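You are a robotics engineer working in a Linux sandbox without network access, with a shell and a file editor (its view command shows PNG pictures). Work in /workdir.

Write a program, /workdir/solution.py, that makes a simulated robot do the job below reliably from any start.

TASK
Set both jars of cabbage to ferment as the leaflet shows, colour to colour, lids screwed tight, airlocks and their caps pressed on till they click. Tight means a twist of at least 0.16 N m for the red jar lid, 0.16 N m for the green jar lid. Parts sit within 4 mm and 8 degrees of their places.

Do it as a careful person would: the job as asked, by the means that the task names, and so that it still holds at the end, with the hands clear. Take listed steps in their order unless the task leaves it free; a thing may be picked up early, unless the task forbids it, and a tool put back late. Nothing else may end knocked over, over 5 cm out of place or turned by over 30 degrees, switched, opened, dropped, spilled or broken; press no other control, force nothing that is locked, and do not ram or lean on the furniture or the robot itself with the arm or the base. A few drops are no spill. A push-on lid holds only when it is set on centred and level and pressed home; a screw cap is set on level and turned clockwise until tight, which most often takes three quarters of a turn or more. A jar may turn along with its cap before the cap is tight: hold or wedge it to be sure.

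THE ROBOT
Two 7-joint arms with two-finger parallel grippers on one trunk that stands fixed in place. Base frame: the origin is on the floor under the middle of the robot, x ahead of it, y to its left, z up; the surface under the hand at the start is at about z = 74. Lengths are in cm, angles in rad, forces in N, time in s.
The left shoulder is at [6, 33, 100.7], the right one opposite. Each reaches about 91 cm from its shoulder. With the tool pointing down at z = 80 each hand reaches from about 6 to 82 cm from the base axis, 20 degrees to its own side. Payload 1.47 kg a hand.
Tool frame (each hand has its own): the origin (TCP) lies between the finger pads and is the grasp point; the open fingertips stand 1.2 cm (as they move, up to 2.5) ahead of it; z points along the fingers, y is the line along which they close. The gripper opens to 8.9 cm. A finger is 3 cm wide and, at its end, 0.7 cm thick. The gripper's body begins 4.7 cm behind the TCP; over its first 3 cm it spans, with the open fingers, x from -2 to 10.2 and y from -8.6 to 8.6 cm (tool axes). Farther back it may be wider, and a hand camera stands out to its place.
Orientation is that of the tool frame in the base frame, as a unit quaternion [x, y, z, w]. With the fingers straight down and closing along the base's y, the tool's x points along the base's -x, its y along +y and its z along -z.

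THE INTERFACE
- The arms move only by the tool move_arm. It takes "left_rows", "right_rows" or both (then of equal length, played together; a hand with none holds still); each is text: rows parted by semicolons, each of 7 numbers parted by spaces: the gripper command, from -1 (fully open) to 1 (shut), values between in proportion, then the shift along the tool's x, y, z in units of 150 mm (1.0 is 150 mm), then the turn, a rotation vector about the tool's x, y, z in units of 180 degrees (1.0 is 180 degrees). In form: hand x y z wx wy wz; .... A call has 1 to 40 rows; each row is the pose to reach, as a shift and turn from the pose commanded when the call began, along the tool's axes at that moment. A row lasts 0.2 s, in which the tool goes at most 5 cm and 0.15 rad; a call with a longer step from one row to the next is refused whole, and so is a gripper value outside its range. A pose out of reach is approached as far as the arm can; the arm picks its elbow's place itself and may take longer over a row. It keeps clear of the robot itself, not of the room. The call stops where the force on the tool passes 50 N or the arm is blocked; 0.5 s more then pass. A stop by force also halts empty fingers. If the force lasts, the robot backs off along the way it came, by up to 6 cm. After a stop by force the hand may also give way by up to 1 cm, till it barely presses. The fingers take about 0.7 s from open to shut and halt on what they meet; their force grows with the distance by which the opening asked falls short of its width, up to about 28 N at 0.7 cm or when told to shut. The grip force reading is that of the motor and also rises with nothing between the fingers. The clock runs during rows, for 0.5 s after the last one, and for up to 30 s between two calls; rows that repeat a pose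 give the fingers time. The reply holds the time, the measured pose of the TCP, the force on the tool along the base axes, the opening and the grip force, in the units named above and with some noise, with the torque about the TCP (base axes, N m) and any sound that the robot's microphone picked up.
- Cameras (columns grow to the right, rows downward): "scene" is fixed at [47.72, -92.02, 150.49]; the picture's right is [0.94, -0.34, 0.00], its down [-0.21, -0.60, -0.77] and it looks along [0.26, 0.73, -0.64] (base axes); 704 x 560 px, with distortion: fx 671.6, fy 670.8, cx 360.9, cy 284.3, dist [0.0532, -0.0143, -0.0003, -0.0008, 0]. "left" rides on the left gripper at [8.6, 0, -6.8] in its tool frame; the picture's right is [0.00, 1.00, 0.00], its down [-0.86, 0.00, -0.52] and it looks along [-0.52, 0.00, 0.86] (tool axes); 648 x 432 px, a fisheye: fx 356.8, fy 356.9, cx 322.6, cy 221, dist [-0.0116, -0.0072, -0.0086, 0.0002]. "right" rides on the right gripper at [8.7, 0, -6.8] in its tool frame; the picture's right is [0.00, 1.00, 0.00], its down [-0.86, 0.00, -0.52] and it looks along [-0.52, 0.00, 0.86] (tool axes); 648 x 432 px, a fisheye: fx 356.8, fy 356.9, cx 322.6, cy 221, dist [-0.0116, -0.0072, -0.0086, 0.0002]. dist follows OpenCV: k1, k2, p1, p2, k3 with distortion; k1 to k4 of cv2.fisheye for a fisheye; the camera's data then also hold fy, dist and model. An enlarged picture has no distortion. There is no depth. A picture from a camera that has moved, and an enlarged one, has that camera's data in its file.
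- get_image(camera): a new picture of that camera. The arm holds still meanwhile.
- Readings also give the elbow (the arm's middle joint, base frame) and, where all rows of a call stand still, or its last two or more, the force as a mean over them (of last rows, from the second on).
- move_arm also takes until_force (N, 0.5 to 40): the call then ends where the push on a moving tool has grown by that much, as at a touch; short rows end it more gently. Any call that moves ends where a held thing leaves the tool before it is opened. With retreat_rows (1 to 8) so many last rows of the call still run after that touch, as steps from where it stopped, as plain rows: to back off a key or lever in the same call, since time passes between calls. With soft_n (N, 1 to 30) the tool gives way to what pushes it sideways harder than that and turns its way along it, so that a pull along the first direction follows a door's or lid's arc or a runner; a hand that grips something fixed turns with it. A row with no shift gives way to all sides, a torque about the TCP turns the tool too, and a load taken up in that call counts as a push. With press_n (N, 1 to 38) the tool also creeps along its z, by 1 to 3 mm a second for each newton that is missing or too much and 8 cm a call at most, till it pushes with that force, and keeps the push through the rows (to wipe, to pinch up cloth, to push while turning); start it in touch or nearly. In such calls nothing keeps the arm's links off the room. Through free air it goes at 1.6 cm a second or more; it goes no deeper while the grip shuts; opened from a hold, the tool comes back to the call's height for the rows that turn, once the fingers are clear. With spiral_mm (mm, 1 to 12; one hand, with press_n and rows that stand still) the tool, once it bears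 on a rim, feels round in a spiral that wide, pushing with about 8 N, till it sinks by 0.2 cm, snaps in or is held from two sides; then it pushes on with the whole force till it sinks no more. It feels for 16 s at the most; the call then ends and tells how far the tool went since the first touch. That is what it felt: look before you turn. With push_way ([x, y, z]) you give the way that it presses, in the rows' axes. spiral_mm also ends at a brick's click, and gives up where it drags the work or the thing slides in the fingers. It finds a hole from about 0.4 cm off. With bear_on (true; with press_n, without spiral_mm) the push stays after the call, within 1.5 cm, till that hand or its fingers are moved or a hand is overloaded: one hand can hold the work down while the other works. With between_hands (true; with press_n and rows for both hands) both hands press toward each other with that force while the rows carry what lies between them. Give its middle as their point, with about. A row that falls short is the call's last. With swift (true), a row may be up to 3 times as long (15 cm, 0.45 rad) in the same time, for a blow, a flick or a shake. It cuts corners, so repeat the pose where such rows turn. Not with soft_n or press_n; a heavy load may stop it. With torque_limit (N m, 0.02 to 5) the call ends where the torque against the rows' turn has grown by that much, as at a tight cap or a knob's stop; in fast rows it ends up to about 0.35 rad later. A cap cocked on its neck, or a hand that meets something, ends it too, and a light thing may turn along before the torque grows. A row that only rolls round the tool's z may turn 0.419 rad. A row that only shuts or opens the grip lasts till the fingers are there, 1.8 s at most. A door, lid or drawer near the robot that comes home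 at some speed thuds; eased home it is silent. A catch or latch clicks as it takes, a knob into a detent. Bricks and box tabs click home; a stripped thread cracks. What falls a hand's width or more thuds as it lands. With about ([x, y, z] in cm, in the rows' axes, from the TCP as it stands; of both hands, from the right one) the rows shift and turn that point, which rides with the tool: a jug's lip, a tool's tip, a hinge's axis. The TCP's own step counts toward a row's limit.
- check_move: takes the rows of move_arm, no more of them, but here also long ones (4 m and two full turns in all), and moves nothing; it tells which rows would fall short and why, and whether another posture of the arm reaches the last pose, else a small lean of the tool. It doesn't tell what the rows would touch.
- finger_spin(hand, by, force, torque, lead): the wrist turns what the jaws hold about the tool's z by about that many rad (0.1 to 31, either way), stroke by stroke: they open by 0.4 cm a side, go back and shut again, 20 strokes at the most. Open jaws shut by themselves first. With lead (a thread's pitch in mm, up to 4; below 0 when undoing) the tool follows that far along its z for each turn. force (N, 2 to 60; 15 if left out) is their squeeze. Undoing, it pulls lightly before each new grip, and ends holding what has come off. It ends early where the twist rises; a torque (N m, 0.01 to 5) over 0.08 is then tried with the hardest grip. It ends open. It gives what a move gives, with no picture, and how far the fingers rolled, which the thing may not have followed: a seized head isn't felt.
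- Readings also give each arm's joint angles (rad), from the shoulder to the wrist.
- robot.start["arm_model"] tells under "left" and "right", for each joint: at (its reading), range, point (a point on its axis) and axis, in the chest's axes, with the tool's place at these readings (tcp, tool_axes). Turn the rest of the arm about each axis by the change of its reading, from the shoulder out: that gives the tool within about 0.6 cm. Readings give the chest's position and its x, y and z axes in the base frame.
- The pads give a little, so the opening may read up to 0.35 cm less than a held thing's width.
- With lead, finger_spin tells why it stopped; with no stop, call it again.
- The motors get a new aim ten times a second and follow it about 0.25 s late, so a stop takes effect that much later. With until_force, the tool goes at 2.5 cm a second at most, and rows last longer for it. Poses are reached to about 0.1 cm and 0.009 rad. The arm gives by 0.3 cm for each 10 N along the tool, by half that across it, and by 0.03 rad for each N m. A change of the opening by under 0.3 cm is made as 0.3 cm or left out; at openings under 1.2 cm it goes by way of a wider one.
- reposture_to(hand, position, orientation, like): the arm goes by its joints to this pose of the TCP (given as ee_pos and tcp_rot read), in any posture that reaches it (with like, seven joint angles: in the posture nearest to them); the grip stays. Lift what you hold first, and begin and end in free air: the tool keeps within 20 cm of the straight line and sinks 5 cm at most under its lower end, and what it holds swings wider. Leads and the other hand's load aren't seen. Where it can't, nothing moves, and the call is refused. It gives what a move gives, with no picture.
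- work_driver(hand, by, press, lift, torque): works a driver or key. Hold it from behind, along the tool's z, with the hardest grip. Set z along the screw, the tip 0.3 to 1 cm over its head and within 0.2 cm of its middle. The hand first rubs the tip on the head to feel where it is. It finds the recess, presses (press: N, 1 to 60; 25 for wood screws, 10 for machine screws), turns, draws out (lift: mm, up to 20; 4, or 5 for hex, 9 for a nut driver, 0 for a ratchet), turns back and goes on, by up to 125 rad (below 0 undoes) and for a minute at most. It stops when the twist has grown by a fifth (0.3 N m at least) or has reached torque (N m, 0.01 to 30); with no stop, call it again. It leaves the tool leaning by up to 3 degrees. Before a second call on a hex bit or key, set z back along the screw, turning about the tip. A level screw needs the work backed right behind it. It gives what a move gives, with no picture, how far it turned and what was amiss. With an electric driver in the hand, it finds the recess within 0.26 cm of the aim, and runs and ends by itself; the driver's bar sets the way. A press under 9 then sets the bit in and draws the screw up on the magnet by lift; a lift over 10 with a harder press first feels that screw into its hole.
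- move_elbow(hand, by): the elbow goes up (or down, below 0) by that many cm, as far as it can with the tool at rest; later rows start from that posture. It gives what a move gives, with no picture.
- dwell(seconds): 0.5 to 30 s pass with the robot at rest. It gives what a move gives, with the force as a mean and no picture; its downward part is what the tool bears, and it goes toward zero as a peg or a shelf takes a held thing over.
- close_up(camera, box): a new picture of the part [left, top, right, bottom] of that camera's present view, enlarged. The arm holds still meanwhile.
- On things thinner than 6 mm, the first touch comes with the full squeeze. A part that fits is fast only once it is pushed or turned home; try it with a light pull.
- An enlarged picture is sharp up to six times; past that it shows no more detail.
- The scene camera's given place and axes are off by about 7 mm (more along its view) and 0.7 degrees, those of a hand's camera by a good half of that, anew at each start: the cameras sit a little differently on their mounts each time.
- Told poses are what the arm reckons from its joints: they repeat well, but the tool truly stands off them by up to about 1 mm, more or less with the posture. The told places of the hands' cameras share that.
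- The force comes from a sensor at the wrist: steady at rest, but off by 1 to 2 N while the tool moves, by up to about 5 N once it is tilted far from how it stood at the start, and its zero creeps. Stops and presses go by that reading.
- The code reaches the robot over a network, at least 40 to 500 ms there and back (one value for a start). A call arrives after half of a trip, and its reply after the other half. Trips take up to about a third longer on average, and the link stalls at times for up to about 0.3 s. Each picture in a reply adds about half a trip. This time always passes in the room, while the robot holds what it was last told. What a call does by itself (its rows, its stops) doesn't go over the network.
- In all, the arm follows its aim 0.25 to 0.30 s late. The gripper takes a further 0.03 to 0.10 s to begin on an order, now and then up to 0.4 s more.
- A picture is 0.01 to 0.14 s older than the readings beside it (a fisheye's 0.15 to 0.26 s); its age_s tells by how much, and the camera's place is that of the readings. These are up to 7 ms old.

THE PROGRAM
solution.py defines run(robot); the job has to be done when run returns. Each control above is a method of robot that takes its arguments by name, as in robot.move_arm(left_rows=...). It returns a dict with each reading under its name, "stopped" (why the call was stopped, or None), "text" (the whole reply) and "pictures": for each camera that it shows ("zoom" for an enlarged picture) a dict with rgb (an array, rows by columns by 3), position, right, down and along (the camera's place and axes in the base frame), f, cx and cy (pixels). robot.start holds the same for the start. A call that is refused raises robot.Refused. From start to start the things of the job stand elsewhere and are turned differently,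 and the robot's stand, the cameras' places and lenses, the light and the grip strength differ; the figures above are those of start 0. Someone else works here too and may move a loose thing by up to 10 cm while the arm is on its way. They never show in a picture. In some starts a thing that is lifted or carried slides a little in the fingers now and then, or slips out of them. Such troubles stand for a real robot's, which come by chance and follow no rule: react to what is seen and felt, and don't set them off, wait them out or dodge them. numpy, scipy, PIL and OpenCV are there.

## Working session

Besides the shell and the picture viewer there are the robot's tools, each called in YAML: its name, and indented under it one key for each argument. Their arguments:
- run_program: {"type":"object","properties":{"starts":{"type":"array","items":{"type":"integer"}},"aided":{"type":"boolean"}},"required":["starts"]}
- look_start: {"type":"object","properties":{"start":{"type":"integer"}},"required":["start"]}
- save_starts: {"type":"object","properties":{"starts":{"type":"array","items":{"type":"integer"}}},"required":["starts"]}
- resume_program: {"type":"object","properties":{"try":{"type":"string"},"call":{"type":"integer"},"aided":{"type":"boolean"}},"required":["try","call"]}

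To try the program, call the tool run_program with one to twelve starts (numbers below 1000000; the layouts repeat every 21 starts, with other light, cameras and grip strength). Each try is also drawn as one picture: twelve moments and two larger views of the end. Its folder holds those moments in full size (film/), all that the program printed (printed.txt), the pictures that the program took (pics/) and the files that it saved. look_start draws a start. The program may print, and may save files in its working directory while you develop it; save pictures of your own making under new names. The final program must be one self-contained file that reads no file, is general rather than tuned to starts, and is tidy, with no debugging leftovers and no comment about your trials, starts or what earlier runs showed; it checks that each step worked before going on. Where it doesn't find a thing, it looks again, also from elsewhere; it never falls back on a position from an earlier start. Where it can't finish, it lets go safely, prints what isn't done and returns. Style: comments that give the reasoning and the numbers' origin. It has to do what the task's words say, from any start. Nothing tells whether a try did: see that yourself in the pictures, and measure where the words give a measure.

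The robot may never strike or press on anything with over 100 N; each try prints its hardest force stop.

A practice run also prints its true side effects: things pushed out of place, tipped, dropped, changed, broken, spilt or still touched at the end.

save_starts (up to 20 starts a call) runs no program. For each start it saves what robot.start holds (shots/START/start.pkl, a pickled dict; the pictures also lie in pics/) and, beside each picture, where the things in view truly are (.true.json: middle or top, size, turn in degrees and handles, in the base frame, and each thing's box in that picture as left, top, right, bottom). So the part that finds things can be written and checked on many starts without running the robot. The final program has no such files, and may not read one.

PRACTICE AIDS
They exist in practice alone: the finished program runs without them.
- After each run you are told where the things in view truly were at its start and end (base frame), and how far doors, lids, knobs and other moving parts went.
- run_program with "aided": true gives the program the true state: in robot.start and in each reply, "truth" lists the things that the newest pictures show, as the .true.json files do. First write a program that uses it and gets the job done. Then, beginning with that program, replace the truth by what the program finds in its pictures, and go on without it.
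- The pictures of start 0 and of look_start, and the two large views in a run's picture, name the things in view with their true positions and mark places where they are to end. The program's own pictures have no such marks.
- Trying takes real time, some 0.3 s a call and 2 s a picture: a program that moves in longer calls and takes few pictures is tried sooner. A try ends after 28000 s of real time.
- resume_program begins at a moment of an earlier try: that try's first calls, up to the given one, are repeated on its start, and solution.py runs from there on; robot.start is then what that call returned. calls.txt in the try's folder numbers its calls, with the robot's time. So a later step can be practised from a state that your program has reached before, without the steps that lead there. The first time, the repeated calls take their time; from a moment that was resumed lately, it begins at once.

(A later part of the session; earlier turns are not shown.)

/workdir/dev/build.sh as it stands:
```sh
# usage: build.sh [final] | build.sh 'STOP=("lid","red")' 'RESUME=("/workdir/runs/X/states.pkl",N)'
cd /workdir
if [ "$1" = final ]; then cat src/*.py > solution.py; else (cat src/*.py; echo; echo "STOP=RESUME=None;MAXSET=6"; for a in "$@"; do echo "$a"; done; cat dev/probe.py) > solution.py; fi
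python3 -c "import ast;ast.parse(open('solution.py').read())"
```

```bash
cd /workdir && sed -n 1481,1919p solution.py
```

```text
        views = []
        for _ in range(2):
            # Glare or what stands between spoils one line of sight, so each look takes a new one.
            stale = sum(5 * np.maximum(0.7 - angle_between(ways, way), 0)
                        for place, way in self.lately if np.linalg.norm(place - centre) < 1.5)
            k = np.argmin(cost + stale + 0.35 * np.abs(q - hand.q).max(1))
            if np.isfinite(cost[k]):
                hand.travel(q[k])
                views.append(hand.camera.picture())
                self.lately.append((centre, ways[k]))
        return views

    def locate(self, thing):
        """Finds the thing's exact pose from close by; if it is gone, searches ever wider."""
        allowed = self.world.unclaimed(thing)
        for attempt in range(6):
            views = []
            if thing.T is not None:
                views = self.two_views(thing)
                before = thing.centre
                thing.T, score = settle(thing, thing.T, views)
                # Up on a jar, a part is seen against its own colour and scores less.
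                needed = SURE[thing.kind] * (0.75 if thing.centre[2] > TABLE + 14 else 1)
                if (score > needed and np.linalg.norm(thing.centre - before) < 3
                        and self.world.bears(thing)):
                    return
                away = np.linalg.norm((GRID - before)[..., :2], axis=-1)
                if attempt:
                    allowed &= away > 2
                cells = allowed & (away < 20)   # beyond that, a part is a speck in these pictures
            if attempt % 2 or not views:
                views, cells = self.survey(), allowed
            # It may have come to lie on the stand as well, which is as high as two boards.
            thing.T = Votes(views).search(thing, cells, (0, BOARD, 2 * BOARD))[0]
        thing.T = None
        raise Setback(f"the {thing} is nowhere to be seen")


# ----------------------------------------------------------------- the job

TIGHT = 0.25   # N m: the 0.16 asked for, and twice the noise of the wrist's sensor on top
PITCH = 4   # mm that a lid sinks in a turn
IN_GRIP = {"airlock": 22, "cap": 14}   # N with which these can be pressed before the pads slide
BRIDGE = 2.4   # the opening at which both fingertips bear on an airlock's rim, 3.2 cm across
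STEPS = list(product(ORDER, CABBAGE))
GOES = 9   # at each step: four for a part that has to be set down on the way, five for setbacks


class Job:
    """The leaflet's steps, and what is done about setbacks."""

    def __init__(self, robot):
        self.world = World()
        scene = Camera(robot, "scene")
        self.hands = [Hand(robot, name, self.world, scene) for name in SIDE]
        self.lookout = Lookout(self.world, self.hands, scene)
        self.stand = Thing("stand")
        self.world.things = [self.stand, Thing("board"), Thing("board"), Thing("leaflet")] + [
            Thing(kind, None if kind in ("weight", "float") else colour) for kind, colour in STEPS]
        self.fitted = {}   # for each step that is done, its part
        self.doubted = set()   # the colours of the jars that have to be looked over

    def loose(self):
        return [thing for thing in self.world.things
                if thing.kind in ORDER and thing not in self.fitted.values()]

    def base(self, kind, colour):
        return self.stand if kind == "jar" else self.fitted.get((SEATS[kind].base, colour))

    def seat(self, kind, colour, height=None):
        """The pose of a part at a height over its base, by default where it ends up."""
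        base, seat = self.base(kind, colour), SEATS[kind]
        side = {"red": -POCKET, "green": POCKET}[colour] if kind == "jar" else 0
        below = base.T if base else self.seat(seat.base, colour)
        return below @ pose(at=(side, 0, seat.home if height is None else height))

    # ---- taking and leaving

    def plan(self, thing, goals, base=None, without=()):
        """The next move for a part; the fingers come at it askew only if they must."""
        for skew in (0, 0.3, 0.6):
            move = Planner(self.world, self.hands, thing, skew, without).first_move(goals, base)
            if move:
                return move
        return None

    def put_down(self, hand, ends=np.zeros((0, 4, 4))):
        """Leaves the held part at one of these poses, failing that on a board or where it was."""
        planner = Planner(self.world, self.hands, hand.load)

        def best_end():
            as_held = list(np.array(headings(12, 2 * np.pi)) @ pose(hand.load.T[:3, :3]))
            steady, *others = (planner.rests(hand.T[:3, 3], 4, ways)
                               for ways in (steady_ways(hand.load.kind), None, as_held))
            for poses in (ends, steady, (hand.move.grasp @ inverse(hand.move.hold))[None], *others):
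                end = planner.end_of(hand, poses)
                if end is not None:
                    return end
            raise Setback(f"there is no place for the {hand.load}")

        for _ in range(2):
            end = best_end()
            hand.travel(shifted(end, UP * 3) @ inverse(hand.hold))
            if hand.measure_hold():
                break
        tool = end @ inverse(hand.hold)
        if not hand.glide(shifted(tool, UP * 0.6), until_force=4):
            hand.glide(shifted(tool, UP * -2.2), 0.6, until_force=3)
        hand.let_go()

    def set_aside(self, thing, away_from=()):
        """Moves a part to a free spot on a board, clear of the jars to come and of other things."""
        self.lookout.locate(thing)
        with self.world.imagining(self.finished_jars()):
            planner = Planner(self.world, self.hands, thing)
            spots = planner.rests(thing.centre, 3, steady_ways(thing.kind))
        for other in (thing, *away_from):
            spots = spots[other.distance(spots[:, :3, 3]) > 5]
        move = self.plan(thing, spots) if len(spots) else None
        if not move:
            raise Setback(f"there is no way to move the {thing} aside")
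        self.lookout.only(move.hand)
        move.hand.grasp(thing, move)
        move.hand.lift()
        self.put_down(move.hand, move.ends)

    def finished_jars(self):
        return [Thing(kind, colour, self.seat(kind, colour))
                for kind, colour in product(("jar", "lid", "airlock"), CABBAGE)]

    def hemmed_in(self, thing):
        """Whether the part will be much harder to take once the jars stand in their pockets."""
        planner = Planner(self.world, self.hands, thing)
        jars = self.finished_jars()
        for part in jars:   # 1 cm nearer, for what the survey may be off
            part.T = shifted(part.T, unit((thing.centre - part.centre) * (1 - UP)))
        with self.world.imagining(jars):
            later = planner.takes()[0].min()
        return later > planner.takes()[0].min() + REGRASP

    # ---- fitting

    def sight_base(self, hand, tool, base):
        """Measures the base with the tool turned as it will be for fitting.

        The held part is then seen by the same camera in the same attitude, so that what is left
        of the camera's and the arm's errors drops out of the step from one to the other.
        """
        steps = np.arange(-12, 13, 2.0)
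        shifts = np.array(list(product(steps, steps, (0, 2, 5, 9))))
        q, cost = hand.arm.solve(shifted(tool, shifts))
        shifts, q, cost = (a[np.isfinite(cost)] for a in (shifts, q, cost))
        top = max(piece.high for piece, _ in base.marks)
        points = np.vstack([piece.points for piece, _ in base.marks])
        points = apply(base.T, points[points[:, 2] > top - 1.5])
        view = hand.camera.preview()
        seen = apply(hand.T @ inverse(shifted(tool, shifts)), points[::3])
        cost = (0.3 * cost + 0.06 * np.linalg.norm(shifts, axis=1)
                - 3 * in_sight(view, view.project(seen)).mean(1)
                + 9 * np.maximum(1.2 - hand.room(q), 0))
        cost += np.random.uniform(0, 0.3, len(cost))   # so that a second go has other pictures
        ways = (tool @ hand.camera.mount)[:3, 3] + shifts - points.mean(0)
        views = []
        for _ in range(2):
            k = np.argmin(cost)
            hand.travel(q[k])
            views.append(hand.camera.picture(None if base is self.stand else points))
            cost = cost + 4 * np.maximum(0.5 - angle_between(ways, ways[k]), 0)
            if base.kind == "jar":
                cover(views[-1], [apply(thing.T, thing.points)
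                                  for thing in self.fitted.values() if thing.kind == "weight"])
        # The stand may have turned a little under the twist of a lid.
        T, agreed = max((fit(base, shifted(base.T, aside), views, (0.8, 0.5, 0.3, 0.2, 0.12),
                             (1, 1, 0.1, 1e-4, 1e-4, 0.2)) for aside in rosette(1.1, 6)),
                        key=lambda f: f[1].mean() - 0.03 * np.linalg.norm(f[0] - base.T))
        T[2, 3] = base.T[2, 3]   # the heights are known better than they are seen
        return T, agreed.mean()

    def line_up(self, hand, colour):
        """Brings the held part over its seat, and gives the pose in which it is to be set."""
        thing, seat, base = hand.load, SEATS[hand.load.kind], self.base(hand.load.kind, colour)
        over = UP * (seat.rim - seat.set + 0.8)
        for _ in range(2):   # a part that has slid may call for another attitude of the tool
            goals = self.goals(thing.kind, colour)
            end = Planner(self.world, self.hands, thing).end_of(hand, goals, base)
            if end is None:
                break
            T, score = self.sight_base(hand, shifted(end, over) @ inverse(hand.hold), base)
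            if score < 0.35 * SURE[base.kind]:
                raise Setback(f"the {base} is not where it was")
            if score > 0.7 * SURE[base.kind]:   # a poorer fit is no better than what is known
                end, base.T = T @ inverse(base.T) @ end, T
            unchanged = hand.measure_hold()
            tool = shifted(end, over) @ inverse(hand.hold)
            if unchanged and np.isfinite(hand.arm.solve(tool)[1]):
                hand.travel(tool)
                return end
        raise Setback(f"the {thing} has slid too far in the fingers")

    def lower(self, hand, end):
        """Lowers the held part from over the rim. Tells whether it went down to its seat."""
        thing, seat = hand.load, SEATS[hand.load.kind]
        depth = seat.rim - seat.set
        # A float that is upside down passes the rim, but meets the airlock's tube 0.9 cm short.
        allowed = (0.9 if thing.kind == "float" else depth) / 2
        hand.aim(shifted(end, UP * (depth + 0.4)))
        # Aim well past the seat, since the joints give. Only the float is not taken to a touch:
        # the fingers do not fit in the airlock, so it slides down by itself from half way in.
        deep = shifted(end, UP * (0 if thing.kind == "float" else -1.6)) @ inverse(hand.hold)
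        touched = hand.glide(deep, 0.5, until_force=seat.touch)
        if thing.T[2, 3] > end[2, 3] + allowed:
            hand.stir()
            touched = hand.glide(deep, 0.5, until_force=seat.firm)
        if not touched and thing.kind != "float":
            raise Setback(f"the {thing} missed its seat")
        short = thing.T[2, 3] - end[2, 3]
        if short > allowed:
            hand.glide(shifted(hand.T, UP * (depth + 0.4 - short)), 4)
        return short <= allowed

    def insert(self, hand, colour):
        """Sets the held part on its seat; where it meets the rim, tries a little to each side."""
        thing = hand.load
        hand.clicked = False
        self.doubted.add(colour)   # till the part is on
        for reach, count in ((0, 0), (0.25, 5), (0.45, 7)):   # a try finds a seat from 0.2 cm off
            end = self.line_up(hand, colour)
            for aside in rosette(reach, count):
                if self.lower(hand, shifted(end, aside)):
                    self.doubted.discard(colour)
                    return
        if thing.fell and thing.kind in CUPS:   # then it is upside down after all
            hand.hold = hand.first_hold = hand.hold @ thing.over
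        raise Setback(f"the {thing} does not go onto its seat")

    def screw(self, hand, lid):
        """Grips the lid afresh on its axis and turns it till the twist is there."""
        hand.load = None
        hand.grip(hand.move.opening)
        on_axis = lid.T[:3, 3] + UP * (0.3 + tip_ahead(hand.move.width))
        hand.glide(frame(-UP, hand.T[:3, 0], on_axis), 3)
        for _ in range(2):   # the thread takes about a turn; the square pocket holds the jar
            hand.call("finger_spin", hand=hand.name, by=10, force=30, torque=TIGHT, lead=PITCH)
            if "torque" in hand.stopped:
                break
        tight, hand.asked = "torque" in hand.stopped, hand.width
        hand.let_go()
        if not tight:
            raise Setback(f"the {lid} does not get tight")

    def tips_over(self, thing, holder):
        """The hand and the tool pose, as upright as may be, for pressing on the part's top."""
        rolls, leans = np.array(list(product(np.arange(24) * np.pi / 12,
                                             np.arange(-6, 7) * 0.12))).T
        top = pose(at=thing.T[:3, 3] + UP * (thing.points[:, 2].max() + 0.7))
        lowest = np.c_[-1.5 * np.sign(leans), 0 * leans, np.full_like(leans, tip_ahead(BRIDGE))]
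        tools = top @ turn(2, rolls) @ OVER @ turn(1, leans) @ pose(at=-lowest)
        options = []
        for hand in self.hands:
            q, cost = hand.arm.solve(tools)
            room = self.world.gaps(hand.arm, q, hand_spheres(BRIDGE), [thing]).min(1)
            cost += 6 * np.abs(leans) + 20 * np.maximum(0.8 - room, 0) + 1.2 * (hand is not holder)
            cost += 0.3 * np.abs(q - hand.q).max(1)
            options.append((cost.min(), hand, tools[np.argmin(cost)]))
        return min(options, key=lambda option: option[0])[1:]

    def press(self, holder, thing):
        """Presses an airlock or a cap till it clicks: first in the grip, then with the fingertips.

        Gives the hand that ends up over the part.
        """
        holder.load = None
        if not holder.clicked:
            holder.push(IN_GRIP[thing.kind])
        holder.let_go()
        if holder.clicked:
            return holder
        hand, over = self.tips_over(thing, holder)
        self.lookout.only(hand)
        hand.clicked = False
        hand.travel(over)
        hand.grip(BRIDGE)
        hand.push(42)   # push fits take up to 35 N, and the arm stops at 50
        if hand.glide(over, 4):   # it stops once when the part leaves the tips
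            hand.glide(over, 4)
        hand.draw_back(OPEN / 2, 1.5)
        if not hand.clicked:
            raise Setback(f"the {thing} did not click")
        return hand

    def sits(self, thing, colour, hand=None):
        """Whether the part is seen on its seat: from where the hand is, or from other sides."""
        home = frame(UP, thing.T[:3, 0], self.seat(thing.kind, colour)[:3, 3])
        shown = Thing("dome" if thing.kind == "float" else thing.kind, thing.colour, home)
        # A jar is seen less well than the rest, but one that misses its pocket is 2 cm too high.
        leeway = np.array([0.7, 0.7, 0.35, 0.1]) * (2 if thing.kind == "jar" else 1)
        for look in range(hand is None, 3):
            views = (self.lookout.two_views(shown, thing) if look
                     else [hand.camera.picture(apply(home, shown.points))])
            T, agreed = fit(shown, home, views, (0.6, 0.4, 0.2, 0.12),
                            (0.3, 0.3, 0.3, 0.03, 0.03, 1))
            away = ((T - home) @ shown.pivot)[:3, 3]
            if (agreed.mean() > 0.7 * SURE[thing.kind]
                    and np.all(np.abs([*away, angle_between(T[:3, 2], UP)]) < leeway)):
                thing.T = frame(UP, T[:3, 0], home[:3, 3] + np.clip(away, -0.25, 0.25) * (1 - UP))
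                return True
        return False

    def goals(self, kind, colour):
        """The poses in which a part may be set; a weight's handle may point any way."""
        return self.seat(kind, colour, SEATS[kind].set) @ headings(12 if kind == "weight" else 1)

    def attempt(self, kind, colour):
        """One go at a step of the leaflet, from whatever state the last one has left."""
        if self.stand.T is None:
            self.lookout.locate(self.stand)
        base, goals = self.base(kind, colour), self.goals(kind, colour)

        def away(thing, point=goals[0, :3, 3]):
            return np.inf if thing.T is None else np.linalg.norm((thing.centre - point)[:2])

        suitable = [t for t in self.loose() if t.kind == kind and t.colour in (None, colour)]
        thing = min(suitable, key=away)
        on_seat = away(thing) < 3 and self.sits(thing, colour)
        if not on_seat:
            self.lookout.locate(thing)
            on_seat = away(thing) < 1 and self.sits(thing, colour)
        if not on_seat or kind in ("lid", *IN_GRIP):
            move = self.plan(thing, goals, base)
            if not move:   # see whether one of the three nearest parts is what stands in the way
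                for other in sorted(self.loose(), key=lambda t: away(t, thing.centre))[1:4]:
                    if away(other, thing.centre) < 16 and self.plan(thing, goals, base, [other]):
                        return self.set_aside(other, [thing])
                raise Setback(f"there is no way to take the {thing}")
            hand = move.hand
            self.lookout.only(hand)
            hand.grasp(thing, move)
            # On a jar, a pull of less than the jar's 5 N tells whether the part has taken hold.
            fast = (kind in ("lid", *IN_GRIP) and away(thing) < 1.5
                    and hand.glide(shifted(hand.T, UP * 0.8), 0.3, until_force=3))
            if not fast:
                hand.lift()
                if not move.final:
                    return self.put_down(hand, move.ends)
                self.insert(hand, colour)
            if kind == "lid":
                self.screw(hand, thing)
            elif kind in IN_GRIP and not fast:
                hand = self.press(hand, thing)
            else:
                hand.let_go()
            if not self.sits(thing, colour, hand):
                self.doubted.add(colour)
                raise Setback(f"the {thing} does not sit right")
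        self.fitted[kind, colour] = thing

    # ---- setbacks

    def look_over(self, colour):
        """Makes sure that a jar is still in its pocket, and reopens its steps if it is not.

        Any one of its parts will do as a sign, since all are fast to the jar or inside it.
        """
        self.doubted.discard(colour)
        signs = [self.fitted[step] for step in product(("lid", "airlock", "jar"), [colour])
                 if step in self.fitted]
        if any(self.sits(thing, colour) for thing in signs):
            return
        before = self.stand.T
        try:
            self.lookout.locate(self.stand)
        except Setback:
            self.stand.T = before   # its dots may just be hidden; the parts on it will tell
        for thing in self.fitted.values():
            thing.T = self.stand.T @ inverse(before) @ thing.T
        if not any(self.sits(thing, colour) for thing in signs):
            self.fitted = {step: thing for step, thing in self.fitted.items() if step[1] != colour}

    def free_hand(self, hand):
        """Puts down what is carried, and opens fingers that are shut on anything else."""
        for _ in range(3):
            if hand.load:
                with reporting():
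                    hand.glide(shifted(hand.T, UP * 4), until_force=8)
                    self.put_down(hand)
        with reporting():
            if hand.load:   # as a last resort it goes on whatever is below
                thing, hand.load = hand.load, None
                hand.glide(shifted(hand.T, UP * (TABLE - hand.T[2, 3])), until_force=4)
                thing.T = hand.T @ hand.hold
            if hand.asked == 0:
                hand.let_go()

    def carefully(self, action, *arguments):
        """Does something, and leaves both hands free however it goes."""
        with reporting():
            action(*arguments)
        for hand in self.hands:
            self.free_hand(hand)

    def prepare(self):
        """Finds everything, and fetches out parts that the jars would later shut in."""
        self.lookout.take_stock()
        for thing in self.world.known() if self.stand.T is not None else ():
            if thing.kind in ORDER[1:] and self.hemmed_in(thing):
                self.carefully(self.set_aside, thing)

    def run(self):
        self.carefully(self.prepare)
        goes = Counter()
        while True:
            for colour in sorted(self.doubted):
                self.carefully(self.look_over, colour)
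            # Each jar keeps to the leaflet's order; one that is stuck does not hold up the other.
            to_do = [step for step in STEPS if step not in self.fitted]
            due = [step for k, step in enumerate(to_do)
                   if goes[step] < GOES and all(colour != step[1] for _, colour in to_do[:k])]
            if not due:
                break
            goes[due[0]] += 1
            self.carefully(self.attempt, *due[0])
        self.carefully(self.lookout.only, None)
        if to_do:
            print("Not done:", ", ".join(f"the {colour} set's {kind}" for kind, colour in to_do))
        else:
            print("Both jars are set up.")


@contextmanager
def reporting():
    """Prints a setback and goes on. Any fault counts as one, so that nothing stays in a hand."""
    try:
        yield
    except Exception as setback:
        print(f"Setback: {setback}.")


def run(robot):
    Job(robot).run()
```

```bash
cd /workdir && bash dev/build.sh final && cp solution.py backup/final_042.py && md5sum solution.py && tail -3 solution.py
```

```text
cbc1823e65b0182dd62fe3c0662ec4cd  solution.py

def run(robot):
    Job(robot).run()
```

run_program:
  starts: [1011,1012,1013,1014,1015,1016,1017,1018,1019,1020,1021,1022]
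  aided: false

```text
start 1011: the program ran to its end; ended at 615 s after 287 calls; force stops 0; side effects: none; picture: runs/042_start1011/film.png
truly, at the start (base frame, cm): jar stand middle [68.5, 1.0, 75.6], turned -90.0 degrees; red cabbage jar middle [94.3, 33.2, 77.0], turned -80.0 degrees; glass weight middle [74.8, 22.4, 77.1], turned -56.0 degrees; airlock float middle [69.5, 30.5, 77.5], turned -90.0 degrees; white cabbage jar middle [79.9, 6.8, 80.8], turned 103.0 degrees; glass weight middle [57.3, -6.0, 75.5], turned 108.0 degrees; airlock float middle [67.4, -29.7, 77.5], turned -99.0 degrees; red jar lid middle [64.9, -17.5, 76.9], turned 71.0 degrees; red airlock middle [53.2, 7.9, 75.6], turned 149.0 degrees; red airlock cap middle [49.7, -32.6, 75.7], turned 69.0 degrees; green jar lid middle [70.2, 39.7, 76.9], turned 85.0 degrees; green airlock middle [80.3, -3.4, 75.6], turned -105.0 degrees; green airlock cap middle [55.0, 34.3, 76.3], turned 29.0 degrees; fermenting set left board middle [68.5, 30.5, 74.8], turned -90.0 degrees; fermenting set right board middle [66.5, -29.5, 74.8], turned -99.0 degrees
truly, at the end (base frame, cm): jar stand middle [68.7, 1.0, 75.6], turned -91.0 degrees; red cabbage jar middle [100.3, 30.2, 77.0], turned -79.0 degrees; glass weight middle [74.8, 22.4, 77.1], turned -56.0 degrees; airlock float middle [69.5, 30.5, 77.5], turned -90.0 degrees; white cabbage jar middle [68.6, -5.2, 82.0], turned 90.0 degrees; glass weight middle [68.5, -5.1, 87.0], turned 78.0 degrees; red jar lid middle [64.9, -17.5, 76.9], turned 71.0 degrees; red airlock middle [53.2, 7.9, 75.6], turned 149.0 degrees; red airlock cap middle [49.7, -32.6, 75.7], turned 69.0 degrees; green jar lid middle [68.6,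 -5.2, 88.8], turned 23.0 degrees; green airlock middle [68.6, -5.2, 92.6], turned -123.0 degrees; green airlock cap middle [68.6, -5.2, 95.8], turned 62.0 degrees
Setback: the red jar has moved.
Setback: there is no way to take the red jar.
Setback: there is no way to take the red jar.
Setback: there is no way to take the red jar.
Setback: there is no way to take the red jar.
Setback: there is no way to take the red jar.
Setback: there is no way to take the red jar.
Setback: there is no way to take the red jar.
Setback: there is no way to take the red jar.
Not done: the red set's jar, the red set's weight, the red set's lid, the red set's airlock, the red set's float, the red set's cap

start 1012: the program ran to its end; ended at 787 s after 431 calls; force stops 0; side effects: none; picture: runs/042_start1012/film.png
truly, at the start (base frame, cm): jar stand middle [64.9, -14.1, 75.6], turned -90.0 degrees; red cabbage jar middle [47.3, -0.8, 80.8], turned -81.0 degrees; glass weight middle [52.7, -12.6, 75.5], turned -21.0 degrees; airlock float middle [64.5, 15.5, 77.5], turned -90.0 degrees; white cabbage jar middle [88.4, -53.9, 77.0], turned -96.0 degrees; glass weight middle [59.8, -52.6, 77.1], turned -65.0 degrees; airlock float middle [64.1, -42.9, 77.5], turned -89.0 degrees; red jar lid middle [46.6, -33.0, 76.4], turned 54.0 degrees; red airlock middle [76.9, 38.2, 75.6], turned 144.0 degrees; red airlock cap middle [69.8, -53.3, 76.3], turned 84.0 degrees; green jar lid middle [57.4, 3.9, 76.9], turned 159.0 degrees; green airlock middle [80.4, -62.3, 75.6], turned -3.0 degrees; green airlock cap middle [70.4, 25.0, 76.3], turned 12.0 degrees; folded green t-shirt middle [59.1, -81.9, 79.2], turned -90.0 degrees; folded grey t-shirt middle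 [59.7, -82.5, 77.1], turned -89.0 degrees; folded red t-shirt middle [60.0, -82.1, 75.0], turned -91.0 degrees
truly, at the end (base frame, cm): jar stand middle [64.9, -14.1, 75.6], turned -91.0 degrees; red cabbage jar middle [65.0, -7.9, 82.0], turned -91.0 degrees; glass weight middle [65.0, -7.9, 87.0], turned -30.0 degrees; white cabbage jar middle [64.7, -20.3, 82.0], turned -92.0 degrees; glass weight middle [64.9, -20.3, 87.0], turned -2.0 degrees; red jar lid middle [65.0, -7.9, 88.8], turned 175.0 degrees; red airlock middle [65.0, -7.9, 92.6], turned 84.0 degrees; red airlock cap middle [65.0, -7.9, 95.8], turned 96.0 degrees; green jar lid middle [64.7, -20.3, 88.8], turned 135.0 degrees; green airlock middle [64.7, -20.3, 92.6], turned -85.0 degrees; green airlock cap middle [64.7, -20.3, 95.8], turned -64.0 degrees
Both jars are set up.

start 1013: the program ran to its end; ended at 863 s after 381 calls; force stops 0; side effects: none; picture: runs/042_start1013/film.png
truly, at the start (base frame, cm): jar stand middle [64.3, -12.9, 75.6], turned -98.0 degrees; red cabbage jar middle [58.0, 9.3, 82.4], turned -151.0 degrees; glass weight middle [49.7, 6.0, 76.3], turned 0.0 degrees; airlock float middle [63.9, 19.6, 77.5], turned -94.0 degrees; white cabbage jar middle [49.1, -48.3, 82.4], turned -136.0 degrees; glass weight middle [44.8, -23.9, 75.5], turned -76.0 degrees; airlock float middle [61.0, -40.9, 77.5], turned -90.0 degrees; red jar lid middle [61.0, -47.3, 76.9], turned -103.0 degrees; red airlock middle [85.4, 30.3, 75.6], turned 76.0 degrees; red airlock cap middle [75.0, -53.8, 75.6], turned 115.0 degrees; green jar lid middle [48.4, -3.5, 75.3], turned -178.0 degrees; green airlock middle [67.1, -57.6, 75.6], turned -161.0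 degrees; green airlock cap middle [56.4, 27.0, 76.3], turned -147.0 degrees; fermenting set right board middle [60.0, -40.9, 74.8], turned -90.0 degrees; fermenting set left board middle [62.9, 19.7, 74.8], turned -94.0 degrees
truly, at the end (base frame, cm): jar stand middle [64.3, -12.9, 75.6], turned -98.0 degrees; red cabbage jar middle [65.2, -6.8, 82.0], turned -100.0 degrees; glass weight middle [65.3, -6.9, 87.0], turned -9.0 degrees; white cabbage jar middle [63.5, -19.1, 82.0], turned -98.0 degrees; glass weight middle [63.6, -19.1, 87.0], turned -24.0 degrees; red jar lid middle [65.2, -6.8, 88.8], turned -50.0 degrees; red airlock middle [65.2, -6.8, 92.6], turned -15.0 degrees; red airlock cap middle [65.2, -6.8, 95.8], turned 153.0 degrees; green jar lid middle [63.5, -19.1, 88.8], turned 155.0 degrees; green airlock middle [63.5, -19.1, 92.6], turned -89.0 degrees; green airlock cap middle [63.5, -19.1, 95.8], turned -178.0 degrees
Both jars are set up.

start 1014: the program ran to its end; ended at 893 s after 423 calls; force stops 0; side effects: none; picture: runs/042_start1014/film.png
truly, at the start (base frame, cm): jar stand middle [63.5, 1.0, 75.6], turned -90.0 degrees; red cabbage jar middle [51.4, 35.0, 82.4], turned -173.0 degrees; glass weight middle [53.2, -6.5, 75.5], turned 30.0 degrees; airlock float middle [63.2, 30.5, 77.5], turned -83.0 degrees; white cabbage jar middle [75.1, 2.4, 80.8], turned -121.0 degrees; glass weight middle [57.2, -39.2, 77.1], turned 6.0 degrees; airlock float middle [62.8, -27.8, 77.5], turned -90.0 degrees; red jar lid middle [50.1, -39.1, 76.9], turned 88.0 degrees; red airlock middle [79.6, 42.8, 75.6], turned 74.0 degrees; red airlock cap middle [49.5, -26.6, 76.3], turned 61.0 degrees; green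 jar lid middle [51.2, 4.2, 75.3], turned -53.0 degrees; green airlock middle [76.9, -49.3, 75.6], turned -39.0 degrees; green airlock cap middle [61.5, 44.1, 75.7], turned -161.0 degrees; fermenting set right board middle [61.8, -27.8, 74.8], turned -90.0 degrees
truly, at the end (base frame, cm): jar stand middle [63.3, 1.0, 75.6], turned -93.0 degrees; red cabbage jar middle [63.7, 7.2, 82.0], turned 85.0 degrees; glass weight middle [63.6, 7.0, 87.0], turned 55.0 degrees; white cabbage jar middle [63.0, -5.2, 82.0], turned -95.0 degrees; glass weight middle [63.0, -5.2, 87.0], turned 25.0 degrees; red jar lid middle [63.7, 7.2, 88.8], turned 74.0 degrees; red airlock middle [63.7, 7.2, 92.6], turned 47.0 degrees; red airlock cap middle [63.7, 7.2, 95.8], turned 100.0 degrees; green jar lid middle [63.0, -5.2, 88.8], turned -73.0 degrees; green airlock middle [63.0, -5.2, 92.6], turned -69.0 degrees; green airlock cap middle [63.0, -5.2, 95.8], turned 107.0 degrees
Both jars are set up.

start 1015: the program ran to its end; ended at 780 s after 411 calls; force stops 0; side effects: none; picture: runs/042_start1015/film.png
truly, at the start (base frame, cm): jar stand middle [65.9, 6.1, 75.6], turned -86.0 degrees; red cabbage jar middle [82.1, 41.9, 80.8], turned 124.0 degrees; glass weight middle [71.4, 44.7, 77.1], turned 69.0 degrees; airlock float middle [64.5, 35.5, 77.5], turned -90.0 degrees; white cabbage jar middle [67.8, -16.0, 82.4], turned -45.0 degrees; glass weight middle [66.1, -33.1, 77.1], turned 137.0 degrees; airlock float middle [63.1, -27.3, 77.5], turned -88.0 degrees; red jar lid middle [48.1, -15.5, 76.4], turned 169.0 degrees; red airlock middle [43.3, 28.4, 75.6], turned 143.0 degrees; red airlock cap middle [68.8, -41.3, 75.6], turned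 -13.0 degrees; green jar lid middle [49.6, 14.5, 75.3], turned 144.0 degrees; green airlock middle [83.7, -34.3, 75.6], turned -88.0 degrees; green airlock cap middle [64.9, 47.8, 76.3], turned 104.0 degrees; folded green t-shirt middle [59.1, -61.9, 79.2], turned -90.0 degrees; folded grey t-shirt middle [59.7, -62.5, 77.1], turned -89.0 degrees; folded red t-shirt middle [60.0, -62.0, 75.0], turned -91.0 degrees
truly, at the end (base frame, cm): jar stand middle [65.9, 6.1, 75.6], turned -87.0 degrees; red cabbage jar middle [65.7, 12.4, 82.0], turned 92.0 degrees; glass weight middle [65.7, 12.5, 87.0], turned 17.0 degrees; white cabbage jar middle [66.3, -0.1, 82.0], turned -89.0 degrees; glass weight middle [66.3, 0.1, 87.0], turned -180.0 degrees; red jar lid middle [65.7, 12.4, 88.8], turned -162.0 degrees; red airlock middle [65.7, 12.4, 92.6], turned 155.0 degrees; red airlock cap middle [65.7, 12.4, 95.8], turned 98.0 degrees; green jar lid middle [66.3, -0.1, 88.8], turned 115.0 degrees; green airlock middle [66.3, -0.1, 92.6], turned 86.0 degrees; green airlock cap middle [66.3, -0.1, 95.8], turned 63.0 degrees
Both jars are set up.

start 1016: the program ran to its end; ended at 850 s after 410 calls; force stops 0; side effects: none; picture: runs/042_start1016/film.png
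truly, at the start (base frame, cm): jar stand middle [65.6, -2.1, 75.6], turned -95.0 degrees; red cabbage jar middle [68.4, 41.7, 82.4], turned 15.0 degrees; glass weight middle [48.5, 16.2, 76.5], turned -51.0 degrees; airlock float middle [64.1, 29.4, 77.5], turned -94.0 degrees; white cabbage jar middle [74.8, -25.3, 82.4], turned -171.0 degrees; glass weight middle [52.4, -16.9, 75.5], turned -98.0 degrees; airlock float middle [62.9, -36.2, 77.5], turned -92.0 degrees; red jar lid middle [48.3, -39.4, 76.9], turned -19.0 degrees; red airlock middle [46.2, 34.2, 75.6], turned -173.0 degrees; red airlock cap middle [45.0, -18.5, 74.7], turned 1.0 degrees; green jar lid middle [51.1, 3.4, 75.3], turned 102.0 degrees; green airlock middle [61.1, -55.3, 75.6], turned 175.0 degrees; green airlock cap middle [59.4, 37.9, 76.3], turned 70.0 degrees; fermenting set left board middle [63.1, 29.5, 74.8], turned -94.0 degrees; fermenting set right board middle [61.9, -36.2, 74.8], turned -92.0 degrees
truly, at the end (base frame, cm): jar stand middle [65.6, -2.1, 75.6], turned -96.0 degrees; red cabbage jar middle [66.2, 4.0, 82.0], turned -95.0 degrees; glass weight middle [66.3, 4.0, 87.0], turned -19.0 degrees; white cabbage jar middle [65.0, -8.3, 82.0], turned -96.0 degrees; glass weight middle [65.1, -8.2, 87.0], turned -138.0 degrees; red jar lid middle [66.2, 4.0, 88.8], turned -57.0 degrees; red airlock middle [66.2, 4.0, 92.6], turned 44.0 degrees; red airlock cap middle [66.2, 4.0, 95.8], turned 14.0 degrees; green jar lid middle [65.0, -8.3, 88.8], turned 64.0 degrees; green airlock middle [65.0, -8.3, 92.6], turned 68.0 degrees; green airlock cap middle [65.0, -8.3, 95.8], turned 63.0 degrees
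Both jars are set up.

start 1017: the program ran to its end; ended at 851 s after 453 calls; force stops 0; side effects: none; picture: runs/042_start1017/film.png
truly, at the start (base frame, cm): jar stand middle [64.2, -7.6, 75.6], turned -90.0 degrees; red cabbage jar middle [52.4, -1.2, 80.8], turned 116.0 degrees; glass weight middle [76.9, 34.7, 76.4], turned -171.0 degrees; airlock float middle [64.5, 20.5, 77.5], turned -90.0 degrees; white cabbage jar middle [76.1, 0.9, 80.8], turned -95.0 degrees; glass weight middle [76.1, -35.2, 76.4], turned -15.0 degrees; airlock float middle [60.5, -36.2, 77.5], turned -91.0 degrees; red jar lid middle [48.4, -33.7, 76.9], turned -70.0 degrees; red airlock middle [46.2, 28.1, 75.6], turned 83.0 degrees; red airlock cap middle [58.1, -28.8, 76.3], turned 132.0 degrees; green jar lid middle [53.6, -14.2, 75.3], turned 2.0 degrees; green airlock middle [60.6, -56.9, 75.6], turned -150.0 degrees; green airlock cap middle [60.3, 35.9, 74.7], turned -15.0 degrees; fermenting set right board middle [59.5, -36.2, 74.8], turned -91.0 degrees; fermenting set left board middle [63.5, 20.5, 74.8], turned -90.0 degrees
truly, at the end (base frame, cm): jar stand middle [64.2, -7.6, 75.6], turned -90.0 degrees; red cabbage jar middle [64.2, -1.4, 82.0], turned 91.0 degrees; glass weight middle [64.4, -13.8, 87.0], turned -164.0 degrees; white cabbage jar middle [64.3, -13.9, 82.0], turned -91.0 degrees; glass weight middle [64.1, -1.2, 87.0], turned -26.0 degrees; red jar lid middle [64.2, -1.4, 88.8], turned 28.0 degrees; red airlock middle [64.2, -1.4, 92.6], turned 66.0 degrees; red airlock cap middle [64.2, -1.4, 95.8], turned -107.0 degrees; green jar lid middle [64.3, -13.9, 88.8], turned -23.0 degrees; green airlock middle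 [64.3, -13.9, 92.6], turned -70.0 degrees; green airlock cap middle [64.3, -13.9, 95.8], turned -74.0 degrees
Setback: the float has moved.
Both jars are set up.

start 1018: the program ran to its end; ended at 854 s after 412 calls; force stops 0; side effects: none; picture: runs/042_start1018/film.png
truly, at the start (base frame, cm): jar stand middle [63.7, 6.6, 75.6], turned -81.0 degrees; red cabbage jar middle [71.0, 59.1, 77.0], turned -176.0 degrees; glass weight middle [73.4, 31.6, 77.1], turned 125.0 degrees; airlock float middle [61.9, 35.9, 77.5], turned -88.0 degrees; white cabbage jar middle [70.0, -12.7, 82.4], turned -15.0 degrees; glass weight middle [45.6, 0.3, 75.5], turned -134.0 degrees; airlock float middle [64.5, -23.5, 77.5], turned -90.0 degrees; red jar lid middle [50.8, -14.0, 76.9], turned 61.0 degrees; red airlock middle [81.0, 39.2, 75.6], turned -108.0 degrees; red airlock cap middle [76.9, -39.5, 74.7], turned 47.0 degrees; green jar lid middle [46.8, 33.6, 76.9], turned 66.0 degrees; green airlock middle [45.9, -30.8, 75.8], turned -149.0 degrees; green airlock cap middle [44.9, 17.5, 74.7], turned -126.0 degrees; fermenting set right board middle [63.5, -23.5, 74.8], turned -90.0 degrees; fermenting set left board middle [60.9, 35.9, 74.8], turned -88.0 degrees
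truly, at the end (base frame, cm): jar stand middle [63.7, 6.6, 75.6], turned -82.0 degrees; red cabbage jar middle [62.8, 12.7, 82.0], turned 97.0 degrees; glass weight middle [64.5, 0.5, 87.0], turned 125.0 degrees; white cabbage jar middle [64.6, 0.5, 82.0], turned -83.0 degrees; glass weight middle [62.7, 12.7, 87.0], turned -144.0 degrees; red jar lid middle [62.8, 12.7, 88.8], turned 112.0 degrees; red airlock middle [62.8, 12.7, 92.6], turned -90.0 degrees; red airlock cap middle [62.8, 12.7, 95.8], turned 118.0 degrees; green jar lid middle [64.6, 0.5, 88.8], turned 89.0 degrees; green airlock middle [64.6, 0.5, 92.6], turned -75.0 degrees; green airlock cap middle [64.6, 0.5, 95.8], turned -140.0 degrees
Both jars are set up.

start 1019: the program ran to its end; ended at 710 s after 335 calls; force stops 0; side effects: none; picture: runs/042_start1019/film.png
truly, at the start (base frame, cm): jar stand middle [65.8, -10.3, 75.6], turned -94.0 degrees; red cabbage jar middle [58.2, 44.7, 77.5], turned 1.0 degrees; glass weight middle [57.2, 8.5, 77.1], turned 41.0 degrees; airlock float middle [62.1, 20.3, 77.5], turned -90.0 degrees; white cabbage jar middle [72.0, -63.3, 77.5], turned -6.0 degrees; glass weight middle [57.0, -52.3, 77.1], turned 37.0 degrees; airlock float middle [60.8, -40.3, 77.5], turned -87.0 degrees; red jar lid middle [69.0, -33.2, 76.9], turned -51.0 degrees; red airlock middle [82.7, 26.0, 75.6], turned -58.0 degrees; red airlock cap middle [47.6, -18.4, 74.7], turned 19.0 degrees; green jar lid middle [45.6, 9.6, 76.4], turned -148.0 degrees; green airlock middle [64.7, -60.5, 75.6], turned 93.0 degrees; green airlock cap middle [43.8, 24.3, 74.7], turned -79.0 degrees; fermenting set right board middle [59.8, -40.3, 74.8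], turned -87.0 degrees; fermenting set left board middle [61.1, 20.3, 74.8], turned -90.0 degrees
truly, at the end (base frame, cm): jar stand middle [66.4, -10.5, 75.6], turned -99.0 degrees; red cabbage jar middle [71.0, 5.2, 77.7], turned 90.0 degrees; glass weight middle [65.3, -16.7, 87.0], turned 3.0 degrees; airlock float middle [62.1, 20.3, 77.5], turned -90.0 degrees; white cabbage jar middle [65.3, -16.7, 82.0], turned 79.0 degrees; glass weight middle [57.0, -52.3, 77.1], turned 37.0 degrees; red jar lid middle [69.0, -33.2, 76.9], turned -51.0 degrees; red airlock middle [82.7, 26.0, 75.6], turned -58.0 degrees; red airlock cap middle [47.6, -18.4, 74.7], turned 19.0 degrees; green jar lid middle [65.3, -16.7, 88.8], turned -179.0 degrees; green airlock middle [65.3, -16.7, 92.6], turned 148.0 degrees; green airlock cap middle [65.3, -16.7, 95.8], turned -83.0 degrees
Setback: the red jar slipped out of the fingers.
Setback: there is no way to take the red jar.
Setback: there is no way to take the red jar.
Setback: the fingers did not get hold of the red jar.
Setback: the fingers did not get hold of the red jar.
Setback: there is no way to take the red jar.
Setback: there is no way to take the red jar.
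Setback: there is no way to take the red jar.
Not done: the red set's jar, the red set's weight, the red set's lid, the red set's airlock, the red set's float, the red set's cap

start 1020: the program ran to its end; ended at 823 s after 398 calls; force stops 0; side effects: none; picture: runs/042_start1020/film.png
truly, at the start (base frame, cm): jar stand middle [65.3, -4.9, 75.6], turned -86.0 degrees; red cabbage jar middle [69.3, 34.6, 82.4], turned -144.0 degrees; glass weight middle [48.1, 3.6, 75.5], turned 162.0 degrees; airlock float middle [61.2, 27.6, 77.5], turned -89.0 degrees; white cabbage jar middle [60.5, -41.1, 82.4], turned 157.0 degrees; glass weight middle [73.2, -48.9, 76.4], turned 161.0 degrees; airlock float middle [63.2, -34.1, 77.5], turned -93.0 degrees; red jar lid middle [43.9, -38.0, 75.3], turned 61.0 degrees; red airlock middle [54.4, 10.5, 75.6], turned -101.0 degrees; red airlock cap middle [76.0, -19.7, 74.7], turned -38.0 degrees; green jar lid middle [50.2, -7.9, 75.3], turned -115.0 degrees; green airlock middle [70.9, -41.4, 78.1], turned -93.0 degrees; green airlock cap middle [57.0, 20.9, 76.3], turned 83.0 degrees; fermenting set left board middle [60.2, 27.6, 74.8], turned -89.0 degrees; fermenting set right board middle [62.2, -34.0, 74.8], turned -93.0 degrees
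truly, at the end (base frame, cm): jar stand middle [65.3, -4.9, 75.6], turned -87.0 degrees; red cabbage jar middle [64.9, 1.3, 82.0], turned -87.0 degrees; glass weight middle [65.0, 1.2, 87.0], turned 154.0 degrees; white cabbage jar middle [65.6, -11.2, 82.0], turned -88.0 degrees; glass weight middle [65.6, -11.3, 87.0], turned -130.0 degrees; red jar lid middle [64.9, 1.3, 88.8], turned 95.0 degrees; red airlock middle [64.9, 1.3, 92.6], turned -27.0 degrees; red airlock cap middle [64.9, 1.3, 95.8], turned -36.0 degrees; green jar lid middle [65.6, -11.2, 88.8], turned -129.0 degrees; green airlock middle [65.6, -11.2, 92.6], turned -65.0 degrees; green airlock cap middle [65.6, -11.2, 95.8], turned 59.0 degrees
Both jars are set up.

start 1021: the program ran to its end; ended at 774 s after 389 calls; force stops 0; side effects: none; picture: runs/042_start1021/film.png
truly, at the start (base frame, cm): jar stand middle [67.5, -16.0, 75.6], turned -86.0 degrees; red cabbage jar middle [60.7, 38.0, 77.0], turned 101.0 degrees; glass weight middle [56.5, 16.6, 77.1], turned 87.0 degrees; airlock float middle [64.5, 15.5, 77.5], turned -90.0 degrees; white cabbage jar middle [60.0, -52.1, 82.4], turned -101.0 degrees; glass weight middle [51.6, -54.5, 77.1], turned 94.0 degrees; airlock float middle [64.5, -43.5, 77.5], turned -90.0 degrees; red jar lid middle [49.1, -35.0, 76.9], turned -7.0 degrees; red airlock middle [73.0, 35.5, 75.6], turned 101.0 degrees; red airlock cap middle [72.6, -54.0, 76.3], turned 29.0 degrees; green jar lid middle [80.0, 19.4, 76.3], turned 144.0 degrees; green airlock middle [45.1, -44.8, 75.6], turned 126.0 degrees; green airlock cap middle [49.7, -10.4, 74.7], turned -169.0 degrees; fermenting set left board middle [63.5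, 15.5, 74.8], turned -90.0 degrees
truly, at the end (base frame, cm): jar stand middle [67.6, -15.9, 75.6], turned -89.0 degrees; red cabbage jar middle [67.4, -9.7, 82.0], turned -89.0 degrees; glass weight middle [67.4, -9.7, 87.0], turned 44.0 degrees; airlock float middle [67.5, -9.6, 93.1], turned -110.0 degrees; white cabbage jar middle [67.7, -22.2, 82.0], turned -89.0 degrees; glass weight middle [67.8, -22.2, 87.0], turned 165.0 degrees; red jar lid middle [67.4, -9.7, 88.8], turned 57.0 degrees; red airlock middle [67.4, -9.7, 92.6], turned 79.0 degrees; red airlock cap middle [67.4, -9.7, 95.8], turned 48.0 degrees; green jar lid middle [67.7, -22.2, 88.8], turned 122.0 degrees; green airlock middle [67.7, -22.2, 92.6], turned -64.0 degrees; green airlock cap middle [67.7, -22.2, 95.8], turned -105.0 degrees
Both jars are set up.

start 1022: the program ran to its end; ended at 1190 s after 593 calls; force stops 0; side effects: none; picture: runs/042_start1022/film.png
truly, at the start (base frame, cm): jar stand middle [64.6, 6.6, 75.6], turned -83.0 degrees; red cabbage jar middle [72.7, 28.6, 82.4], turned 7.0 degrees; glass weight middle [53.6, 9.2, 75.5], turned 95.0 degrees; airlock float middle [64.3, 39.3, 77.5], turned -91.0 degrees; white cabbage jar middle [86.2, -23.5, 77.0], turned 3.0 degrees; glass weight middle [59.5, -30.2, 77.1], turned -106.0 degrees; airlock float middle [62.3, -22.4, 77.5], turned -90.0 degrees; red jar lid middle [48.6, -17.7, 76.9], turned -167.0 degrees; red airlock middle [75.1, 19.7, 75.6], turned 88.0 degrees; red airlock cap middle [61.4, -37.2, 74.7], turned 27.0 degrees; green jar lid middle [64.7, 27.2, 76.9], turned -3.0 degrees; green airlock middle [77.3, -40.4, 75.6], turned 89.0 degrees; green airlock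 cap middle [49.0, 18.1, 74.7], turned 16.0 degrees; fermenting set right board middle [61.3, -22.4, 74.8], turned -90.0 degrees; fermenting set left board middle [63.3, 39.3, 74.8], turned -91.0 degrees
truly, at the end (base frame, cm): jar stand middle [64.2, 6.6, 75.6], turned -83.0 degrees; red cabbage jar middle [63.4, 12.6, 82.0], turned -84.0 degrees; glass weight middle [63.5, 12.7, 87.0], turned 126.0 degrees; white cabbage jar middle [65.1, 0.4, 82.0], turned 98.0 degrees; glass weight middle [65.1, 0.3, 87.0], turned -127.0 degrees; red jar lid middle [63.4, 12.6, 88.8], turned -122.0 degrees; red airlock middle [63.4, 12.6, 92.6], turned -149.0 degrees; red airlock cap middle [63.4, 12.6, 95.8], turned 143.0 degrees; green jar lid middle [65.1, 0.4, 88.8], turned -31.0 degrees; green airlock middle [65.1, 0.4, 92.6], turned -66.0 degrees; green airlock cap middle [65.1, 0.4, 95.8], turned 22.0 degrees
Setback: the red jar does not go onto its seat.
Setback: the fingers did not get hold of the red airlock.
Both jars are set up.
```

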